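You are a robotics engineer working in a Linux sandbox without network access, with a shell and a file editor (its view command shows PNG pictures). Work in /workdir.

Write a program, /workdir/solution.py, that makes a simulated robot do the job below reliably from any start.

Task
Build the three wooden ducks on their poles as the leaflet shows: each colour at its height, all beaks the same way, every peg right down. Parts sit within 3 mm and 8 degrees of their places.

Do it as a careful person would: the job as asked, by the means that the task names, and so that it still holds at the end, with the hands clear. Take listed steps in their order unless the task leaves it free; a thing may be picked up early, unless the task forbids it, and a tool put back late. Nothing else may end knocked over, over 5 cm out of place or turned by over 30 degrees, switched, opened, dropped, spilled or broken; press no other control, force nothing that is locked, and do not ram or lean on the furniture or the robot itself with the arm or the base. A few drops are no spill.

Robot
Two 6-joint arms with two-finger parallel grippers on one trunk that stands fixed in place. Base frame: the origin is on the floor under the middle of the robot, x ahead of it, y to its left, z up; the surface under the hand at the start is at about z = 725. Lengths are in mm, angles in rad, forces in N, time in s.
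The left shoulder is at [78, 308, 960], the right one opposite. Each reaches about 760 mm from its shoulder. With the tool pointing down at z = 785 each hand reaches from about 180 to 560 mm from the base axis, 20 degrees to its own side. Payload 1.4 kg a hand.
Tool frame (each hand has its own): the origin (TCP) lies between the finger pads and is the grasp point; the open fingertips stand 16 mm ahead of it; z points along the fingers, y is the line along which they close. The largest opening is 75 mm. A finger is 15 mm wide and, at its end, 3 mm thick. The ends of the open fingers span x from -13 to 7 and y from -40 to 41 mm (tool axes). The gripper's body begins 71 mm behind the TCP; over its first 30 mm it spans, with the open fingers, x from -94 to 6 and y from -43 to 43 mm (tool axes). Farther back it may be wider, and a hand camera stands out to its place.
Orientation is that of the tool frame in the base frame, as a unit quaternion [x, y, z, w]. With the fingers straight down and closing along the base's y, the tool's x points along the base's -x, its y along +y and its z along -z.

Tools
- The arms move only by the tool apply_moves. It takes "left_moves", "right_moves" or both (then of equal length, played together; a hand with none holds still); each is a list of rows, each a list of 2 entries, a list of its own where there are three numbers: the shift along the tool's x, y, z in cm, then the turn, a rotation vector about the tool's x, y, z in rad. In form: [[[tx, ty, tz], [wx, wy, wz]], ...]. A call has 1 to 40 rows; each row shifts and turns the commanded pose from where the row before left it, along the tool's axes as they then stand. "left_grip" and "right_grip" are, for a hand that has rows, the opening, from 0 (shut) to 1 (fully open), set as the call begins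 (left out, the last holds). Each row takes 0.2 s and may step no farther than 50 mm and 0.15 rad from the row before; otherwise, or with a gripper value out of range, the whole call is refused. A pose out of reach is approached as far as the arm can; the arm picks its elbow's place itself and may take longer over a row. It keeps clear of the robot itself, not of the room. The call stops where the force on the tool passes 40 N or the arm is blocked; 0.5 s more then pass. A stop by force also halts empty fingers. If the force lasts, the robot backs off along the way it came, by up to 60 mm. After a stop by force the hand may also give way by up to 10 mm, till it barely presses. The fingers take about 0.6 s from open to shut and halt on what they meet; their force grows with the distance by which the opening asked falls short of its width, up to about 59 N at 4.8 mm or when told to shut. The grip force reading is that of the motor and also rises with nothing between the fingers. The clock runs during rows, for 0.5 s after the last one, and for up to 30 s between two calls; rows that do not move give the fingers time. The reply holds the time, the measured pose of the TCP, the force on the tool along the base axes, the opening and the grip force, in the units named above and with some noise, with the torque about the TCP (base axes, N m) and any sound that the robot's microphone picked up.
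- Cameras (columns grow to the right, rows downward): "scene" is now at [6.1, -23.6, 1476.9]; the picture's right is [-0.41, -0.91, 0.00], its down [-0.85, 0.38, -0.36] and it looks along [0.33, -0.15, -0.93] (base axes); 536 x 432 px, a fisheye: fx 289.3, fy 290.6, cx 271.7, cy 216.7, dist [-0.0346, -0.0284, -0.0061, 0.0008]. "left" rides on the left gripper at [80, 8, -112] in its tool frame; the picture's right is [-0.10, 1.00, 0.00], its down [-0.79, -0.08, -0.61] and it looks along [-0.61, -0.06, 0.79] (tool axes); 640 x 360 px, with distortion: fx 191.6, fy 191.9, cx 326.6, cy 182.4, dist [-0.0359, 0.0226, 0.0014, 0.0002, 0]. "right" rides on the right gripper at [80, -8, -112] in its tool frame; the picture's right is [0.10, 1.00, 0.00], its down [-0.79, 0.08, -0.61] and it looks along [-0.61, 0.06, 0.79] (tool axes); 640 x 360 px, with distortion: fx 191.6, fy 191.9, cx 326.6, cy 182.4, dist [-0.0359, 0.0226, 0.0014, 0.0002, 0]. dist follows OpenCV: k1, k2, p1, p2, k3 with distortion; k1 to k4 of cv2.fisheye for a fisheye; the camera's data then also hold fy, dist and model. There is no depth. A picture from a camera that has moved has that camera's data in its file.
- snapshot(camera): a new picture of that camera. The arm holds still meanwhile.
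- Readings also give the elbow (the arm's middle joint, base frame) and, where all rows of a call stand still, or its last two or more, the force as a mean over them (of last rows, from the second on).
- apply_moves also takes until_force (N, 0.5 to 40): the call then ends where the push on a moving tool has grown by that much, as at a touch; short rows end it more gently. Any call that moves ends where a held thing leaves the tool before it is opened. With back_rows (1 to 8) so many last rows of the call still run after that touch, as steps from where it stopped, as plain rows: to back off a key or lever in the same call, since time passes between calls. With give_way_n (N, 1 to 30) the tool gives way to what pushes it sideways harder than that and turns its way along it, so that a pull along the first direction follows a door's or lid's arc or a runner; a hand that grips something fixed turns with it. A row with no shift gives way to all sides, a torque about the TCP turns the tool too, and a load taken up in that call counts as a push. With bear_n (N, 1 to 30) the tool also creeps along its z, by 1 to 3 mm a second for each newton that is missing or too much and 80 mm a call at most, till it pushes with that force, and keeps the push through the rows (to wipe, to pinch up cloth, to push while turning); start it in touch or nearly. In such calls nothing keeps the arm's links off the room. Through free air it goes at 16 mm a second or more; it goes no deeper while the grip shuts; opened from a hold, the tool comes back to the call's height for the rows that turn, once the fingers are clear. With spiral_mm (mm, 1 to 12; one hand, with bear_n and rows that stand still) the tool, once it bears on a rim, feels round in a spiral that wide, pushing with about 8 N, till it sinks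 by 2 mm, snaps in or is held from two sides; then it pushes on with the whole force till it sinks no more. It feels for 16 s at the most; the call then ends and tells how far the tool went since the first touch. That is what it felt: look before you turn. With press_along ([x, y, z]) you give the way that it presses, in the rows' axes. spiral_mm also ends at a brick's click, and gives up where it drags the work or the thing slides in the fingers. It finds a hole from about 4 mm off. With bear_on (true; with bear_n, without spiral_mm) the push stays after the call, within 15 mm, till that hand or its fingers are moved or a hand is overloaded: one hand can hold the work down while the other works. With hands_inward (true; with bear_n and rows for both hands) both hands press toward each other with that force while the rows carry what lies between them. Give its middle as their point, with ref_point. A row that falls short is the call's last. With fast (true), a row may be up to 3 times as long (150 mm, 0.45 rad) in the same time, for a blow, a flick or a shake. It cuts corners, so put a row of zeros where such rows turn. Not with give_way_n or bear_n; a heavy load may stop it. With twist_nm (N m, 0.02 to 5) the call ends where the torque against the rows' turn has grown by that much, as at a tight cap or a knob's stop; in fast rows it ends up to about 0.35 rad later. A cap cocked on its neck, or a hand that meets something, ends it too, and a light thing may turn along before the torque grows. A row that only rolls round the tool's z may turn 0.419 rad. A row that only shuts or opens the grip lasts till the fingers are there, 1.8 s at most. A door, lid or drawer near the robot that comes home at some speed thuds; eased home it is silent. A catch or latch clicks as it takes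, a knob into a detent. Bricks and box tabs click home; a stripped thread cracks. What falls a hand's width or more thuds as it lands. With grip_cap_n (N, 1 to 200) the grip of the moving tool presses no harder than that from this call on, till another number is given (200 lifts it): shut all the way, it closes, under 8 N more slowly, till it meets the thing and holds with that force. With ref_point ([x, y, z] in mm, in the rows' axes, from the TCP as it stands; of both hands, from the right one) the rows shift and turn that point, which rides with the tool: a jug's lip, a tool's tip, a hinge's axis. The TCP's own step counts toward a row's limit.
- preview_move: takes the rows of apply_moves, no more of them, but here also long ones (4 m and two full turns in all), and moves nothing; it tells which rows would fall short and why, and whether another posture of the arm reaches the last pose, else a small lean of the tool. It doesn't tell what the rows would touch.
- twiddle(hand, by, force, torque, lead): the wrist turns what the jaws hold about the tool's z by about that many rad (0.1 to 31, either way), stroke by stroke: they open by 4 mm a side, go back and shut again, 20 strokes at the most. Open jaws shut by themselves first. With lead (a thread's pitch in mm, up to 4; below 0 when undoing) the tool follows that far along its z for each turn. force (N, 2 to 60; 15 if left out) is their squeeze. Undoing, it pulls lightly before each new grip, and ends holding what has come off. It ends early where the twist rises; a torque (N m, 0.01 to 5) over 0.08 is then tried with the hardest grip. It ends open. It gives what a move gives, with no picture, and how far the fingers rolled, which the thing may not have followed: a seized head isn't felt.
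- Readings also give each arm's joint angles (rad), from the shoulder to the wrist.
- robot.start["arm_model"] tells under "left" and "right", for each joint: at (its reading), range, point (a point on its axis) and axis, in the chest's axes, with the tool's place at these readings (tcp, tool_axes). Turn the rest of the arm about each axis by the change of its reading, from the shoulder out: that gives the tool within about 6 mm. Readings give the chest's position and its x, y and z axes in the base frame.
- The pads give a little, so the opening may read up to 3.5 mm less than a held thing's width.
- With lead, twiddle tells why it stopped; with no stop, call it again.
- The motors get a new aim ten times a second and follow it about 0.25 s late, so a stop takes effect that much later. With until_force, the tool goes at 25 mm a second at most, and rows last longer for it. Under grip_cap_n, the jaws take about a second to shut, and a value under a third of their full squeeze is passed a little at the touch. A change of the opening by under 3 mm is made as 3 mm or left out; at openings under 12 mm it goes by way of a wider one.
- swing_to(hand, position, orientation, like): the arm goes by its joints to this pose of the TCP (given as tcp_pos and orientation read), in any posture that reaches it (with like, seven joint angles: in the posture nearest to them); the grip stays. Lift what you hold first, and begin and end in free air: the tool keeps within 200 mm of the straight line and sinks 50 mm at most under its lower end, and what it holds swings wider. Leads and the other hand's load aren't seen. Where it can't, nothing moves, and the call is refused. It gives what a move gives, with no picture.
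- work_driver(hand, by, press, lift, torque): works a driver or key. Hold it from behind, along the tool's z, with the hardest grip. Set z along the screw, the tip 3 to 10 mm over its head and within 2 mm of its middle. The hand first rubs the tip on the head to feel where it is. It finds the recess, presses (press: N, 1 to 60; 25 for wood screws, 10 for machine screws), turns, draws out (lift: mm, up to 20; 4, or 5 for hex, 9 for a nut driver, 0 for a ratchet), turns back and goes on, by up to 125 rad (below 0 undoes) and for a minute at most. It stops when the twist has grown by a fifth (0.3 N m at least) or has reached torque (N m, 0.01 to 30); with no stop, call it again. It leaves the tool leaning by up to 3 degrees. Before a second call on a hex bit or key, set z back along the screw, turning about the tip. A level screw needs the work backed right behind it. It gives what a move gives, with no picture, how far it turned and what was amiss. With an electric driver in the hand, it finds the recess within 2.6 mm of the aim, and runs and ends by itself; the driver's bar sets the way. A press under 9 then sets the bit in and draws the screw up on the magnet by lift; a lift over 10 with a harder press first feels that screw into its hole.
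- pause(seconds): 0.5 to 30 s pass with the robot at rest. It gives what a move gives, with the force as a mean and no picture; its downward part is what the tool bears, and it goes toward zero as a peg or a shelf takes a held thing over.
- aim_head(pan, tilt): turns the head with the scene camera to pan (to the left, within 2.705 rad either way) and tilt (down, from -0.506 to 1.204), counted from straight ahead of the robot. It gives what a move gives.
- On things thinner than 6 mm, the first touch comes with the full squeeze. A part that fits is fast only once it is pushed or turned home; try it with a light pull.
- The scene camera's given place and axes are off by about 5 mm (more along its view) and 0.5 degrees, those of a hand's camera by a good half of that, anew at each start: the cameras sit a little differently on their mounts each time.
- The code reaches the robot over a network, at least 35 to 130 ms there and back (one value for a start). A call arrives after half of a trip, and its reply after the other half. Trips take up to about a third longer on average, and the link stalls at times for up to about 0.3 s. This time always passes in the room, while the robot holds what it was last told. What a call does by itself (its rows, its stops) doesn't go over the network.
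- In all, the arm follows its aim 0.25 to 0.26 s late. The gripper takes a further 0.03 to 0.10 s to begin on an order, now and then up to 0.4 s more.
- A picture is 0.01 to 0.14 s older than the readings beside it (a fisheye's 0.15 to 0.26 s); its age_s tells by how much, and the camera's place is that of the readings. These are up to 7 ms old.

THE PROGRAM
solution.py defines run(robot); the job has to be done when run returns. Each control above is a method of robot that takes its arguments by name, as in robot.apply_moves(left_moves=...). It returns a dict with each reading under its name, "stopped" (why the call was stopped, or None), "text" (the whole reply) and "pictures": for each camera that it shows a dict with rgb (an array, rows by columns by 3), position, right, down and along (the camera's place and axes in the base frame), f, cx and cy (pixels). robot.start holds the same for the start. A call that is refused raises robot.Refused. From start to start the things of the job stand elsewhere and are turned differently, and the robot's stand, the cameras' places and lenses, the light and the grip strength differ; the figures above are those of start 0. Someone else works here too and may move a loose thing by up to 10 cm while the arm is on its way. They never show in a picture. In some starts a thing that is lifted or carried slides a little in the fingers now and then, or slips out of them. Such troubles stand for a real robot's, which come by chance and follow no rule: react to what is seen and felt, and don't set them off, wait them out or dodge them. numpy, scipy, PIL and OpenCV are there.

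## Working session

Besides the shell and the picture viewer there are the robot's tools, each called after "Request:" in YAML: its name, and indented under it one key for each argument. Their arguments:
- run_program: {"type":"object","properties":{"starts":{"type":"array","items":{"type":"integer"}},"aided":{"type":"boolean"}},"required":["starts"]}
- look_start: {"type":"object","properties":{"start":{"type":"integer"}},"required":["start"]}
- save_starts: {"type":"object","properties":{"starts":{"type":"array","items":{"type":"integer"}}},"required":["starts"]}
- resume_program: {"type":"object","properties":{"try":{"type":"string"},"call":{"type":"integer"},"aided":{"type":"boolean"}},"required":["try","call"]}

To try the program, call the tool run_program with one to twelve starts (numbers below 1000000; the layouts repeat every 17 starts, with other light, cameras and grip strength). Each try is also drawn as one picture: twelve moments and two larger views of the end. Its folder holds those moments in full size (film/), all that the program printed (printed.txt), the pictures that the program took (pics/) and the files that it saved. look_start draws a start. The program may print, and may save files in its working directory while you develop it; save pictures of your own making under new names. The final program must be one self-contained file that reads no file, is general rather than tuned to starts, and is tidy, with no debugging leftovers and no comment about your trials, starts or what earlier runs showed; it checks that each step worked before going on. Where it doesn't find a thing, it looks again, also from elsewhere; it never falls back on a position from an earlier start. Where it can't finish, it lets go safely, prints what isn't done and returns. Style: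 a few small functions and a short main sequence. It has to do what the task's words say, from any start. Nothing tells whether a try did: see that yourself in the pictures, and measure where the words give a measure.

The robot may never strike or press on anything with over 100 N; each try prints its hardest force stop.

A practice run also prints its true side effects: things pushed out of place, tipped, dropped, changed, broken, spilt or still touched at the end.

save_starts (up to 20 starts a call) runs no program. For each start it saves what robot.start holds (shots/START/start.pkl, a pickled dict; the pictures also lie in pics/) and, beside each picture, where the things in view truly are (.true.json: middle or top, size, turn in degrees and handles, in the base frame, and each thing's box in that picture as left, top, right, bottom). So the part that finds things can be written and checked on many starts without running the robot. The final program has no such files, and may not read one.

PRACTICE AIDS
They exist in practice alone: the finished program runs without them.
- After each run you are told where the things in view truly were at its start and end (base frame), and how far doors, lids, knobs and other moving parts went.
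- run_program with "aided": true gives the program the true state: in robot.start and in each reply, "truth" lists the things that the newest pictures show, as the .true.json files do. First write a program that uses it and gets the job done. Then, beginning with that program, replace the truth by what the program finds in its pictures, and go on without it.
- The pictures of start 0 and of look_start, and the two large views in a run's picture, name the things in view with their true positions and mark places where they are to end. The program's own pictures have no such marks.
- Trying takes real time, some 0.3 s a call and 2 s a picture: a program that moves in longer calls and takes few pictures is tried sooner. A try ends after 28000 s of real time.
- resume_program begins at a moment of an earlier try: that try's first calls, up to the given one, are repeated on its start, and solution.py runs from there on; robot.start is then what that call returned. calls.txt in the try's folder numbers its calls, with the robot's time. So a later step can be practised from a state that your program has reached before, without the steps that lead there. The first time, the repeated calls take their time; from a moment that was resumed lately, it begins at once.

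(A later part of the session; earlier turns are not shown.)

```bash
cd /workdir; ls; wc -l src/*.py; cat lib.py; cat src/a_geom.py src/b_shapes.py
```

```text
__pycache__
ba.py
bak
calib.pkl
cams.pkl
dev.py
dry.py
exp.py
exp2.py
f29.sh
fdry.sh
kin.py
layouts.py
lg.sh
lib.py
masks.pkl
old
ov.py
pics
plot.py
poses.pkl
reach.py
replay.py
runs
shots
show.py
sol_build.py
solution.py
src
start0
t13.py
t14.py
t15.py
t16.py
t17.py
t20.py
t21.py
t22.py
t23.py
t24.py
t25.py
t26.py
t27.py
t28.py
t29.py
t3.py
t30.py
t31.py
t32.py
t5.py
t6.py
t7.py
t8.py
v
views8.pkl
vis.py
  124 src/a_geom.py
  118 src/b_shapes.py
  137 src/c_view.py
  122 src/d_map.py
  152 src/e_arm.py
   58 src/f_room.py
  228 src/g_plan.py
  145 src/h_find.py
  233 src/i_bench.py
  325 src/j_work.py
 1642 total
import glob,sys,pickle,builtins,os,time
sys.path.insert(0,'/workdir')
for f in sorted(glob.glob('/workdir/src/*.py')): exec(compile(open(f).read(),f,'exec'))
np.set_printoptions(precision=2,suppress=True,linewidth=190)
from plot import *
def log(*a): builtins.print(*a,file=open('log.txt','a'))
def draw(view,things,solids,sc=2):
    im=cv2.resize(np.clip(view.image[:,:,::-1],0,255).astype(np.uint8),None,fx=sc,fy=sc,interpolation=cv2.INTER_CUBIC).copy()
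    for t in things:
        o=Outline(view,t.shape,t.where(),view.hands*(t.name!='finger')+[(s.shape,s.where(),s.blur) for s in solids if s is not t])
        for u in (view.project(o.point,t.where())+.5)*sc-.5: cv2.circle(im,tuple(np.round(u*16).astype(int)),9,(255,0,255) if t.name!='finger' else (0,255,255),-1,cv2.LINE_AA,4)
    return im
def load(run,i): return pickle.load(open(glob.glob(f'/workdir/runs/{run}*')[0]+f'/shot{i:03d}.pkl','rb'))
import contextlib
import copy
import functools
import itertools

import cv2
import numpy as np
from scipy.linalg import block_diag
from scipy.spatial import ConvexHull
from scipy.spatial.distance import cdist
from scipy.spatial.transform import Rotation

# ---------------------------------------------------------------- rigid motions (mm, rad)

X, Y, Z = np.eye(3)


def unit(v):
    return v / (np.linalg.norm(v, axis=-1, keepdims=True) + 1e-12)


def shift(x, y=None, z=None):
    """The pose that shifts by a vector (or by many vectors)."""
    p = np.asarray(x if y is None else (x, y, z), float)
    pose = np.tile(np.eye(4), p.shape[:-1] + (1, 1))
    pose[..., :3, 3] = p
    return pose


def turn(axis, angle=1.0):
    """The pose that turns about an axis by an angle (or by many angles)."""
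    vector = np.asarray(angle, float)[..., None] * np.asarray(axis, float)
    pose = np.tile(np.eye(4), vector.shape[:-1] + (1, 1))
    pose[..., :3, :3] = Rotation.from_rotvec(vector.reshape(-1, 3)).as_matrix().reshape(vector.shape + (3,))
    return pose


def inverse(pose):
    return np.linalg.inv(pose)


def apply(pose, points):
    return np.asarray(points, float) @ np.swapaxes(pose[..., :3, :3], -1, -2) + (
        pose[:3, 3] if pose.ndim == 2 else pose[..., None, :3, 3])


def step_pose(step):
    """The pose of a small step: three shifts, then a rotation vector."""
    return shift(step[:3]) @ turn(step[3:])


def step_between(a, b):
    d = inverse(a) @ b
    return np.r_[d[:3, 3], Rotation.from_matrix(d[:3, :3]).as_rotvec()]


def adjoint(pose):
    """Carries a small step from a pose's own axes to those of its parent."""
    r = pose[:3, :3]
    return np.block([[r, np.cross(pose[:3, 3], r.T).T], [np.zeros((3, 3)), r]])


def heading(pose):
    return np.arctan2(pose[1, 0], pose[0, 0])


# ---------------------------------------------------------------- the arms' kinematics

JOINT_LOW = np.array([-2.583, -1.536, 0.035, -1.536, 0.035, -2.059])
JOINT_HIGH = np.array([3.019, 2.059, 3.054, 1.536, 3.107, 2.059])
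POINT_DOWN = np.diag([-1.0, 1, -1, 1])
WRIST_IN_TOOL = np.array([-44, 0, -166.3])


def shoulder(side):
    return np.array([60.0, 300 * side, 960])


def link_frames(side, q):
    """The frames of the six joints and of the tool; side is 1 for the left arm, -1 for the right."""
    q = np.moveaxis(np.asarray(q, float), -1, 0)
    links = [shift(shoulder(side)) @ turn(Z, -side * q[0]),
             shift(20, 0, 0) @ turn(Y, q[1]),
             shift(0, 0, 264) @ turn(Y, q[2] - np.pi / 2),
             shift(245, 0, 60) @ turn(Y, q[3] - np.pi / 2),
             shift(0, 0, -74) @ turn(X, side * (q[4] - np.pi / 2)),
             turn(Z, side * q[5]),
             POINT_DOWN @ shift(-WRIST_IN_TOOL)]
    return list(itertools.accumulate(links, np.matmul))


def tool_pose(side, q):
    return link_frames(side, q)[-1]


def joint_jacobian(side, q):
    """The tool's step, in the base's axes and about its origin, for a turn of each joint."""
    frames = link_frames(side, q)
    axes = [f[:3, :3] @ a for f, a in zip(frames, (-side * Z, Y, Y, Y, side * X, side * Z))]
    return np.array([np.r_[np.cross(f[:3, 3], a), a] for f, a in zip(frames, axes)]).T


def solve_joints(side, pose):
    """Joint angles for tool poses, and the room left to the nearest limit (below 0: out of reach)."""
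    wrist = pose[..., :3, :3] @ WRIST_IN_TOOL + pose[..., :3, 3] - shoulder(side)
    bearing = np.arctan2(wrist[..., 1], wrist[..., 0])
    a = turn(Z, -bearing) @ pose @ POINT_DOWN
    pitch = np.arctan2(a[..., 0, 2], a[..., 2, 2])
    out = np.hypot(wrist[..., 0], wrist[..., 1]) - 20 + 74 * np.sin(pitch)
    up = wrist[..., 2] + 74 * np.cos(pitch)
    upper, fore, span = 264, np.hypot(245, 60), np.hypot(out, up)
    bend = np.arccos(np.clip((span ** 2 - upper ** 2 - fore ** 2) / (2 * upper * fore), -1, 1))
    lift = np.arctan2(out, up) - np.arctan2(fore * np.sin(bend), upper + fore * np.cos(bend))
    elbow = bend + np.arctan2(60, 245)
    q = np.stack([-side * bearing, lift, elbow, (pitch - lift - elbow + 2 * np.pi) % (2 * np.pi) - np.pi,
                  np.pi / 2 - side * np.arcsin(np.clip(a[..., 1, 2], -1, 1)),
                  side * np.arctan2(a[..., 1, 0], a[..., 1, 1])], -1)
    room = np.minimum(q - JOINT_LOW, JOINT_HIGH - q).min(-1)
    return q, np.minimum(room, (upper + fore - span) / 100)


def leaning(yaw, lean):
    """The tool pointing down, leant forward and then turned about the vertical."""
    return turn(Z, yaw) @ turn(Y, -np.asarray(lean)) @ POINT_DOWN

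# ---------------------------------------------------------------- shapes

class Shape:
    """A solid made of convex pieces, with points along every edge that a picture can show."""

    def __init__(self, pieces, marks=(), spacing=1.5, rounding=0.0):
        self.pieces, self.rounding = [np.asarray(p, float) for p in pieces], rounding
        hulls = [ConvexHull(p) for p in self.pieces]
        self.planes = [np.unique(h.equations.round(6), axis=0) for h in hulls]
        edges = [(*h.points[np.intersect1d(h.simplices[i], h.simplices[j])], h.equations[i, :3], h.equations[j, :3])
                 for h in hulls for i, near in enumerate(h.neighbors) for j in near[near > i]
                 if h.equations[i, :3] @ h.equations[j, :3] < 0.9999]
        edges += [(a, b, normal, normal) for loop, normal in marks for a, b in zip(loop, np.roll(loop, -1, 0))]
        rows = []
        for a, b, n1, n2 in edges:
            count = max(1, round(np.linalg.norm(b - a) / spacing))
            rows += [(a + (b - a) * (k + 0.5) / count, (b - a) / count, n1, n2) for k in range(count)]
        point, along, n1, n2 = np.moveaxis(np.array(rows), 1, 0)
        bend = (n1 * n2).sum(1)
        beyond = [point + 0.05 * a - 0.02 * unit(b - bend[:, None] * a) for a, b in ((n1, n2), (n2, n1))]
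        real = (self.distance(beyond[0]) > 0) & (self.distance(beyond[1]) > 0)
        self.point, self.along, self.n1, self.n2 = point[real], along[real], n1[real], n2[real]
        self.sharp = ((bend < 0.6) | (bend > 0.99999))[real]
        self.corners = np.vstack(self.pieces)
        self.low, self.high = self.corners.min(0), self.corners.max(0)
        self.centre = (self.low + self.high) / 2
        self.radius = np.linalg.norm(self.corners - self.centre, axis=1).max()

    def distance(self, points):
        """A lower bound of the points' distance from the solid; below 0 inside it."""
        return np.min([(points @ p[:, :3].T + p[:, 3]).max(-1) for p in self.planes], 0)

    def hides(self, points, eye, grow=-0.05):
        """Which points the solid hides from an eye."""
        hidden = np.zeros(len(points), bool)
        sight = eye - points
        t = np.clip(((self.centre - points) * sight).sum(1) / (sight * sight).sum(1), 0, 1)
        near = np.linalg.norm(points + sight * t[:, None] - self.centre, axis=1) < self.radius + 2 * abs(grow)
        for planes in self.planes if near.any() else ():
            a = points[near] @ planes[:, :3].T + planes[:, 3] - grow
            b = planes[:, :3] @ eye + planes[:, 3] - grow
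            t = a / np.where(a == b, 1e-9, a - b)
            enters = np.where(a > 0, np.where(b > 0, 2, t), 0).max(1)
            leaves = np.where(b > 0, np.where(a > 0, -1, t), 1).min(1)
            hidden[near] |= enters < leaves
        return hidden

    def edges_seen(self, eye):
        """The edge points that an eye sees: their numbers, their places and which lie on the outline."""
        front1, front2 = (((eye - self.point) * n).sum(1) > 0 for n in (self.n1, self.n2))
        index = np.flatnonzero((front1 != front2) | (front1 & self.sharp))
        index = index[~self.hides(self.point[index], eye)]
        rim, n1, n2, point = (front1 != front2)[index], self.n1[index], self.n2[index], self.point[index]
        grazing = np.cross(self.along[index], eye - point)
        bulge = unit(np.where(rim[:, None], grazing * (grazing * (n1 + n2)).sum(1, keepdims=True), n1 + n2))
        return index, point + self.rounding * (bulge - (n1 + n2) / np.maximum(1 + (n1 * n2).sum(1), 0.7)[:, None]), rim


def box(xs, ys, zs):
    return np.array(list(itertools.product(xs, ys, zs)), float)


def slab(profile, width):
    return np.array([(x, y, z) for x, z in profile for y in (-width / 2, width / 2)], float)


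def square(x, y, z, width):
    return np.array([(-1, -1, 0), (1, -1, 0), (1, 1, 0), (-1, 1, 0)]) * width / 2 + (x, y, z)


def rod_shape(diameter, length, peg):
    """A round rod with a square peg at either end; its frame lies in the lower shoulder."""
    top = length - 2 * peg
    shaft = [(diameter / 2 * np.cos(a), diameter / 2 * np.sin(a), z) for a in np.arange(24) * np.pi / 12 for z in (0, top)]
    pegs = [np.vstack([square(0, 0, root - way, PEG_WIDTH), square(0, 0, root + way * (peg - CHAMFER), PEG_WIDTH),
                       square(0, 0, root + way * peg, PEG_WIDTH - 2 * CHAMFER)]) for root, way in ((0, -1), (top, 1))]
    return Shape([shaft] + pegs)


def finger_shape(side):
    """A finger whose pad lies in the plane y = 0."""
    shape = Shape([[(x, side * y, z) for z, xs, ys in pair for x in xs for y in ys]
                   for pair in zip(FINGER_SECTIONS, FINGER_SECTIONS[1:])])
    shape.sharp[:] = False
    return shape


# ---------------------------------------------------------------- the kit and the gripper

TABLE_Z, FELT_Z = 725.0, 734.0
POLE_PEG, NECK_PEG, PEG_WIDTH, CHAMFER, HOLE_WIDTH = 12.0, 10.0, 8.0, 1.0, 8.6
STAND_HEIGHT, RACK_HEIGHT = 30.0, 14.0
STAND_HOLES, RACK_HOLES = (-97.2, 0.0, 97.2), (-60.0, 0.0, 60.0)
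RACKS_ON_BOARD = (-100, -280, 0), (-25, -280, 0)
NECK_HOLE = (20.0, 0.0, 23.3)

FELT = Shape([box((-141, 141), (-406, 406), (-0.03, 0))], spacing=5)
BOARD = Shape([box((-145, 145), (-410, 410), (TABLE_Z - FELT_Z, 0))], spacing=50)
BEHIND = Shape([box((195, 500), (-700, 700), (-10, 400))], spacing=500)
CLUTTER = Shape([box((-200, 200), (-550, 550), (-10, 75)), box((-150, 25), (-395, -165), (0, 185))], spacing=500)
STAND = Shape([box((-45, 45), (-145, 145), (0, STAND_HEIGHT))],
              [(square(0, y, STAND_HEIGHT, HOLE_WIDTH), Z) for y in STAND_HOLES], spacing=3)
RACK = Shape([box((-18, 18), (-85, 85), (0, RACK_HEIGHT))], spacing=3)
BODY = Shape([slab([(-20.9, 0), (28.8, 0), (36.5, 6.7), (37.8, 12.5), (36.7, 17.8), (31.15, 23.3), (-13.7, 23.3),
                    (-36.7, 9.95)], 21.8),
              slab([(-20.9, 0), (-13.7, 23.3), (-30.6, 24.4), (-36.7, 9.95)], 21.8),
              slab([(-36.7, 9.95), (-30.6, 24.4), (-49.6, 31.9)], 21.8)],
             [(square(*NECK_HOLE, HOLE_WIDTH), Z), (square(0, 0, 0, HOLE_WIDTH), -Z)], rounding=0.45)
HEAD = Shape([slab([(-11.95, 0), (11.6, 0), (13.7, 9.9), (6.4, 19.56), (-7.2, 19.56), (-14, 11.75)], 17.8),
              slab([(11, 1.9), (30.2, 3.7), (29.45, 6.5), (11, 11)], 9.7)],
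             [(square(0, 0, 0, HOLE_WIDTH), -Z)], rounding=0.4)

FINGERTIP = 15.1
FINGER_SECTIONS = [(FINGERTIP, (-5.3, 6.5), (0, 2.8)), (-11.5, (-28, 6.4), (0.6, 7.7)), (-42, (-49.5, 6.4), (1, 20.4)),
                   (-53, (-63, 7), (1.5, 23.8))]
FINGERS = {side: finger_shape(side) for side in (-1, 1)}
PALM = Shape([box((-94, 8), (-62, 62), (-70, -52)), box((-94, 8), (-43, 43), (-170, -70))], spacing=50)
```

```bash
cd /workdir; cat src/c_view.py src/d_map.py
```

```text
# ---------------------------------------------------------------- pictures

def ramp(value, low, high):
    return np.clip((value - low) / (high - low), 0, 1)


class View:
    """A picture with its lens; pose is where the camera is believed to stand, and hands what of the robot it shows."""

    def __init__(self, picture, camera=None, hands=()):
        self.camera, self.hands = camera, list(hands)
        self.image = cv2.GaussianBlur(np.asarray(picture["rgb"], np.float32), (0, 0), 0.6)
        self.pose = shift(picture["position"])
        self.pose[:3, :3] = Rotation.from_matrix(np.array([picture[k] for k in ("right", "down", "along")]).T).as_matrix()
        self.focal, self.middle = np.array([picture["f"], picture["fy"]]), np.array([picture["cx"], picture["cy"]])
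        self.dist, self.fisheye = np.array(picture["dist"], float), picture["model"] == "fisheye"
        red, green, blue = np.moveaxis(cv2.GaussianBlur(self.image, (0, 0), 0.6), -1, 0)
        self.green = np.clip(np.minimum(green - red, 1.5 * (green - blue)) / (green + red + 15), -0.12, 0.06)

    def edge_maps(self):
        """For each of eight directions, how much more edge runs that way near a pixel than all round it."""
        down, right = np.gradient(self.image, axis=(0, 1))
        normals = [(-np.sin(a), np.cos(a)) for a in np.arange(8) * np.pi / 8]
        slopes = np.array([np.linalg.norm(right * np.float32(x) + down * np.float32(y), axis=2) for x, y in normals])
        steepest, maps = slopes.max(0), []
        for slope, (x, y) in zip(slopes, normals):
            beside = [cv2.warpAffine(slope, np.array([[1, 0, k * x], [0, 1, k * y]]), slope.shape[::-1]) for k in (-1, 1)]
            ridge = np.sqrt(ramp(slope, 1.5, 14)) * (slope >= np.maximum(*beside)) * (slope > 0.94 * steepest)
            near = cv2.GaussianBlur(cv2.dilate(ridge.astype(np.float32), np.ones((3, 3))), (0, 0), 0.7)
            maps.append(near - 0.7 * cv2.blur(near, (21, 21)))
        return np.array(maps, np.float32)

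    def project(self, points, pose=np.eye(4)):
        """The pixels of points that are given in a pose's frame; those behind the camera fall outside."""
        p, k = apply(inverse(self.pose) @ pose, points), self.dist
        x, y = (p[..., i] / np.maximum(p[..., 2], 1e-3) for i in (0, 1))
        r2 = x * x + y * y + 1e-12
        if self.fisheye:
            t = np.arctan(np.sqrt(r2))
            gain = t * (1 + t ** 2 * (k[0] + t ** 2 * (k[1] + t ** 2 * (k[2] + t ** 2 * k[3])))) / np.sqrt(r2)
            return np.stack([x * gain, y * gain], -1) * self.focal + self.middle
        r2 = np.minimum(r2, 20)
        gain = 1 + r2 * (k[0] + r2 * (k[1] + r2 * k[4])) + 2 * k[2] * y + 2 * k[3] * x
        return np.stack([x * gain + k[3] * r2, y * gain + k[2] * r2], -1) * self.focal + self.middle

    def shows(self, pixels, border=3):
        return ((pixels > border) & (pixels < np.array(self.image.shape[1::-1]) - 1 - border)).all(-1)

    @staticmethod
    def sample(image, pixels):
        flat = np.clip(pixels, -10, 1000).astype(np.float32).reshape(-1, 2)
        grid = np.pad(flat, ((0, 1024 - len(flat) % 1024), (0, 0))).reshape(-1, 1024, 2)
        values = cv2.remap(image, grid, None, cv2.INTER_LINEAR, borderMode=cv2.BORDER_REPLICATE)
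        return values.reshape(grid.size // 2, -1)[:len(flat)].reshape(pixels.shape[:-1] + image.shape[2:])

    def clear(self, points, blockers):
        """Which points of the room lie in the picture and behind none of the (shape, pose, margin) blockers."""
        clear = self.shows(self.project(points))
        for shape, pose, margin in blockers:
            if clear.any():
                into = inverse(pose)
                clear[clear] = ~shape.hides(apply(into, points[clear]), apply(into, self.pose[:3, 3]), margin)
        return clear

    def find_edges(self, pixels, normals, reach):
        """How far along each normal the likeliest edge lies, and how distinct it is (0 to 1)."""
        steps = np.arange(-np.ceil(2 * reach.max()) - 2, np.ceil(2 * reach.max()) + 2.1) / 2
        line = pixels[:, None] + steps[:, None] * normals[:, None]
        beside = 0.8 * normals[:, None, ::-1] * (-1, 1)
        profile = sum(self.sample(self.image, line + k * beside) for k in (-1, 0, 1)) / 3
        slope, steps = np.linalg.norm(profile[:, 2:] - profile[:, :-2], axis=2), steps[2:-2]
        before, here, after = slope[:, :-2], slope[:, 1:-1], slope[:, 2:]
        near = (abs(steps) <= reach[:, None] + 0.25) * np.exp(-(steps / reach[:, None]) ** 2)
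        merit = ((here >= after) & (here > before)) * np.sqrt(here) * near
        best = np.arange(len(pixels)), merit.argmax(1)
        a, b, c = before[best], here[best], after[best]
        offset = steps[best[1]] + np.clip((a - c) / np.minimum(a - 2 * b + c, -1e-6), -1, 1) / 4
        return offset, (merit[best] > 0) * ramp(b, 2.5, 12.5)

    def find_felt_edges(self, pixels, normals, reach, inward):
        """The same for edges that have the felt on one side; inward is 1 where it lies against the normal."""
        steps = np.arange(-np.ceil(reach.max()) - 3, np.ceil(reach.max()) + 3.1)
        green = self.sample(self.green, pixels[:, None] + inward * steps[:, None] * normals[:, None])
        fall = ramp(np.minimum(green[:, :-6], green[:, 1:-5]), -0.015, 0.015) * (green[:, 2:-4] - green[:, 4:-2])
        best = (fall * np.exp(-0.5 * (steps[3:-3] / reach[:, None]) ** 2)).argmax(1)
        return inward * steps[3:-3][best], ramp(fall[np.arange(len(best)), best], 0.02, 0.06)


class Outline:
    """The edges of a shape that a view should show, matched with those that it does show."""

    def __init__(self, view, shape, pose, blockers):
        self.view, self.shape, self.eye = view, shape, apply(inverse(pose), view.pose[:3, 3])
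        index, point, rim = shape.edges_seen(self.eye)
        clear = view.clear(apply(pose, shape.point[index]), blockers)
        self.index, self.point, self.rim = index[clear], point[clear], rim[clear]

    def match(self, pose, doubt, by_felt=False):
        """Seeks each edge as far off as the doubt (the covariance of the pose's step) lets it lie."""
        shape, index = self.shape, self.index
        along = shape.along[index]
        probes = [0 * X, X, Y, Z, along, shape.n1[index] + shape.n2[index]]
        pixels, *moves = self.view.project(np.array([self.point + 0.01 * p for p in probes]), pose)
        *by_axis, tangent, outward = [(m - pixels) * 100 for m in moves]
        normals = unit(tangent[:, ::-1] * (-1, 1))
        normals *= np.where((normals * outward).sum(1) < 0, -1, 1)[:, None]
        self.normals, pull = normals, np.array([(m * normals).sum(1) for m in by_axis]).T
        self.rows = np.c_[pull, np.cross(self.point, pull)]
        self.reach = np.clip(1.3 + 2.5 * np.sqrt(abs((self.rows @ doubt) * self.rows).sum(1)), 0, 30)
        self.length = np.minimum(np.linalg.norm(tangent, axis=1) / 1.5, 1)
        if by_felt:
            self.offset, found = self.view.find_felt_edges(pixels, normals, self.reach + 2, 1 if shape is FELT else -1)
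            self.found = found * self.rim
        else:
            self.offset, self.found = self.view.find_edges(pixels, normals, self.reach)

    def score(self):
        """The share of the edges that the picture shows in their places; each direction counts alike, the outline most."""
        weight = self.length * np.where(self.rim, 1, 0.3)
        shown = weight * self.found * ramp(abs(self.offset), 1.1, 0.6)
        share = shown.sum() / (weight.sum() + 2)
        have, whole = (np.linalg.det((self.normals.T * w) @ self.normals + 2 * k * np.eye(2)) for w, k in ((shown, share), (weight, 1)))
        return np.sqrt(abs(have) / whole)

    def equations(self, step, depth_bias):
        """Six equations of unit noise for the pose's step, with outliers and the picture's biases left out."""
        noise = 0.35 + 0.25 * (self.reach - 1.3)
        miss = self.offset - self.rows @ step
        weight = self.found * self.length / (1 + (miss / (1.2 * noise)) ** 2) ** 2 / noise ** 2
        table = np.c_[self.rows, self.offset, self.rows, self.rim, self.rows[:, :3] @ (self.eye - self.shape.centre)]
        normal = table.T @ (table * weight[:, None])
        bias = np.r_[[0.12] * 3, [0.12 / self.shape.radius + 0.0005] * 3, 0.25, depth_bias + 1e-4]
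        normal = normal[:7, :7] - normal[:7, 7:] @ np.linalg.solve(normal[7:, 7:] + np.diag(bias ** -2), normal[7:, :7])
        root = np.linalg.cholesky(normal[:6, :6] + 1e-5 * np.eye(6))
        return root.T, np.linalg.solve(root, normal[:6, 6])

# ---------------------------------------------------------------- what is known about the room

class Thing:
    """A rigid thing whose pose is given in the frame of its parent: the room, an arm or another thing.

    blur: how far beyond its shape it may hide other things; misses: how often in a row it was not seen in its place."""

    def __init__(self, name, shape, pose=None, parent=None, blur=-0.05):
        self.name, self.shape, self.pose, self.parent, self.blur = name, shape, pose, parent, blur
        self.slot, self.misses = None, 0

    def correct(self, step):
        self.pose = self.pose @ step_pose(step)

    def locate(self, size):
        """Its pose in the room, and how that follows from the filter's state."""
        pose, follows = self.parent.locate(size) if self.parent else (np.eye(4), np.zeros((6, size)))
        pose = pose @ self.pose
        if self.slot:
            follows[:, self.slot] += adjoint(pose)
        return pose, follows

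    def depth_bias(self, camera):
        """The share by which its size in a picture may mislead about its distance."""
        return 0.0

    def where(self):
        return self.parent.where() @ self.pose if self.parent else self.pose

    def middle(self):
        return apply(self.where(), self.shape.centre)


class Belief:
    """A Kalman filter over the poses of the things and the errors of the arms and their cameras."""

    def __init__(self):
        self.cov, self.members = np.zeros((0, 0)), []

    def reset(self, member, spread, frame=np.eye(4)):
        """Enters a member, or forgets what ties it to the others."""
        if member.slot is None:
            member.slot = slice(len(self.cov), len(self.cov) + len(spread))
            self.cov = block_diag(self.cov, np.eye(len(spread)))
            self.members.append(member)
        self.cov[member.slot], self.cov[:, member.slot] = 0, 0
        self.loosen(member, spread, frame)

    def loosen(self, member, spread, frame=np.eye(4)):
        """Adds doubt; that of a thing may be given in another frame, by its pose in the thing's own."""
        root = np.diag(spread) if len(spread) > 6 else adjoint(frame) * spread
        self.cov[member.slot, member.slot] += root @ root.T

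    def fade(self, index, keep, spread):
        """Lets passing errors lose their memory."""
        self.cov[index] *= keep
        self.cov[:, index] *= keep
        self.cov[index, index] += (1 - keep ** 2) * spread ** 2

    def correct(self, change):
        for member in self.members:
            if member.pose is not None:
                member.correct(change[member.slot])

    def seen_from(self, camera, thing):
        """A thing's pose, and how its step as seen from a camera follows from the state."""
        pose, follows = thing.locate(len(self.cov))
        return pose, adjoint(inverse(pose)) @ (follows - camera.locate(len(self.cov))[1])

    def hang(self, thing, parent, twin=np.eye(4)):
        """Gives a thing another parent, and its frame a turn that changes nothing, keeping what is known."""
        pose, link = self.seen_from(parent, thing)
        thing.pose, thing.parent = inverse(parent.where()) @ pose @ twin, parent
        link = adjoint(inverse(twin)) @ link
        self.cov[thing.slot] = link @ self.cov
        self.cov[:, thing.slot] = self.cov @ link.T

    def copy(self):
        """The state as it is now, for restore."""
        return self.cov.copy(), [dict(vars(member)) for member in self.members]

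    def restore(self, state):
        self.cov = state[0].copy()
        for member, values in zip(self.members, state[1]):
            vars(member).update(values)

    def absorb(self, views, things, solids, by_felt=False):
        """Fits the state to the edges in pictures, which the solids may hide; gives the things' outlines."""
        total, outlines, refused = np.zeros(len(self.cov)), {}, set()
        for stage, share in enumerate((1, 0.4, 0.15, 0.05, 0.01, 0, 0, 0)):
            for view in views:
                view.pose = view.camera.where()
            if stage in (0, 2, 5):
                blockers = {t: (t.shape, t.where(), t.blur) for t in solids}
                outlines = {(v, t): Outline(v, t.shape, t.where(), v.hands + [blockers[s] for s in solids if s is not t])
                            for v in views for t in things}
            links = {(v, t): self.seen_from(v.camera, t) for (v, t), o in outlines.items() if len(o.index) > 8}
            for key, (pose, link) in links.items():
                outlines[key].match(pose, share * link @ self.cov @ link.T, by_felt)
                if stage >= 5 and not by_felt and outlines[key].score() < 0.4:
                    refused.add(key)
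            used = [(outlines[v, t], link, t.depth_bias(v.camera)) for (v, t), (_, link) in links.items() if (v, t) not in refused]
            change = np.zeros(len(total))
            for _ in range(3):
                parts = [(*outline.equations(link @ change, bias), link) for outline, link, bias in used]
                rows = np.vstack([a @ link for a, _, link in parts] + [0 * total])
                gain = np.linalg.solve(rows @ self.cov @ rows.T + np.eye(len(rows)), rows @ self.cov).T
                change = gain @ (np.concatenate([b for _, b, _ in parts] + [[0]]) + rows @ total) - total
            self.correct(change)
            total += change
        for view in views:
            view.pose = view.camera.where()
        self.cov -= (0.97 if by_felt else 1) * gain @ rows @ self.cov
        self.cov = (self.cov + self.cov.T) / 2
        return {thing: [outlines[v, t] for v, t in links if t is thing] for thing in things}


def agreement(outlines):
    """How well pictures show a thing's edges in their places (0 to 1); nan where they show too little of it."""
    weights = [np.sqrt(o.length.sum()) * (o.length.sum() > 15) for o in outlines]
    return np.average([o.score() for o in outlines], weights=weights) if any(weights) else np.nan
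```

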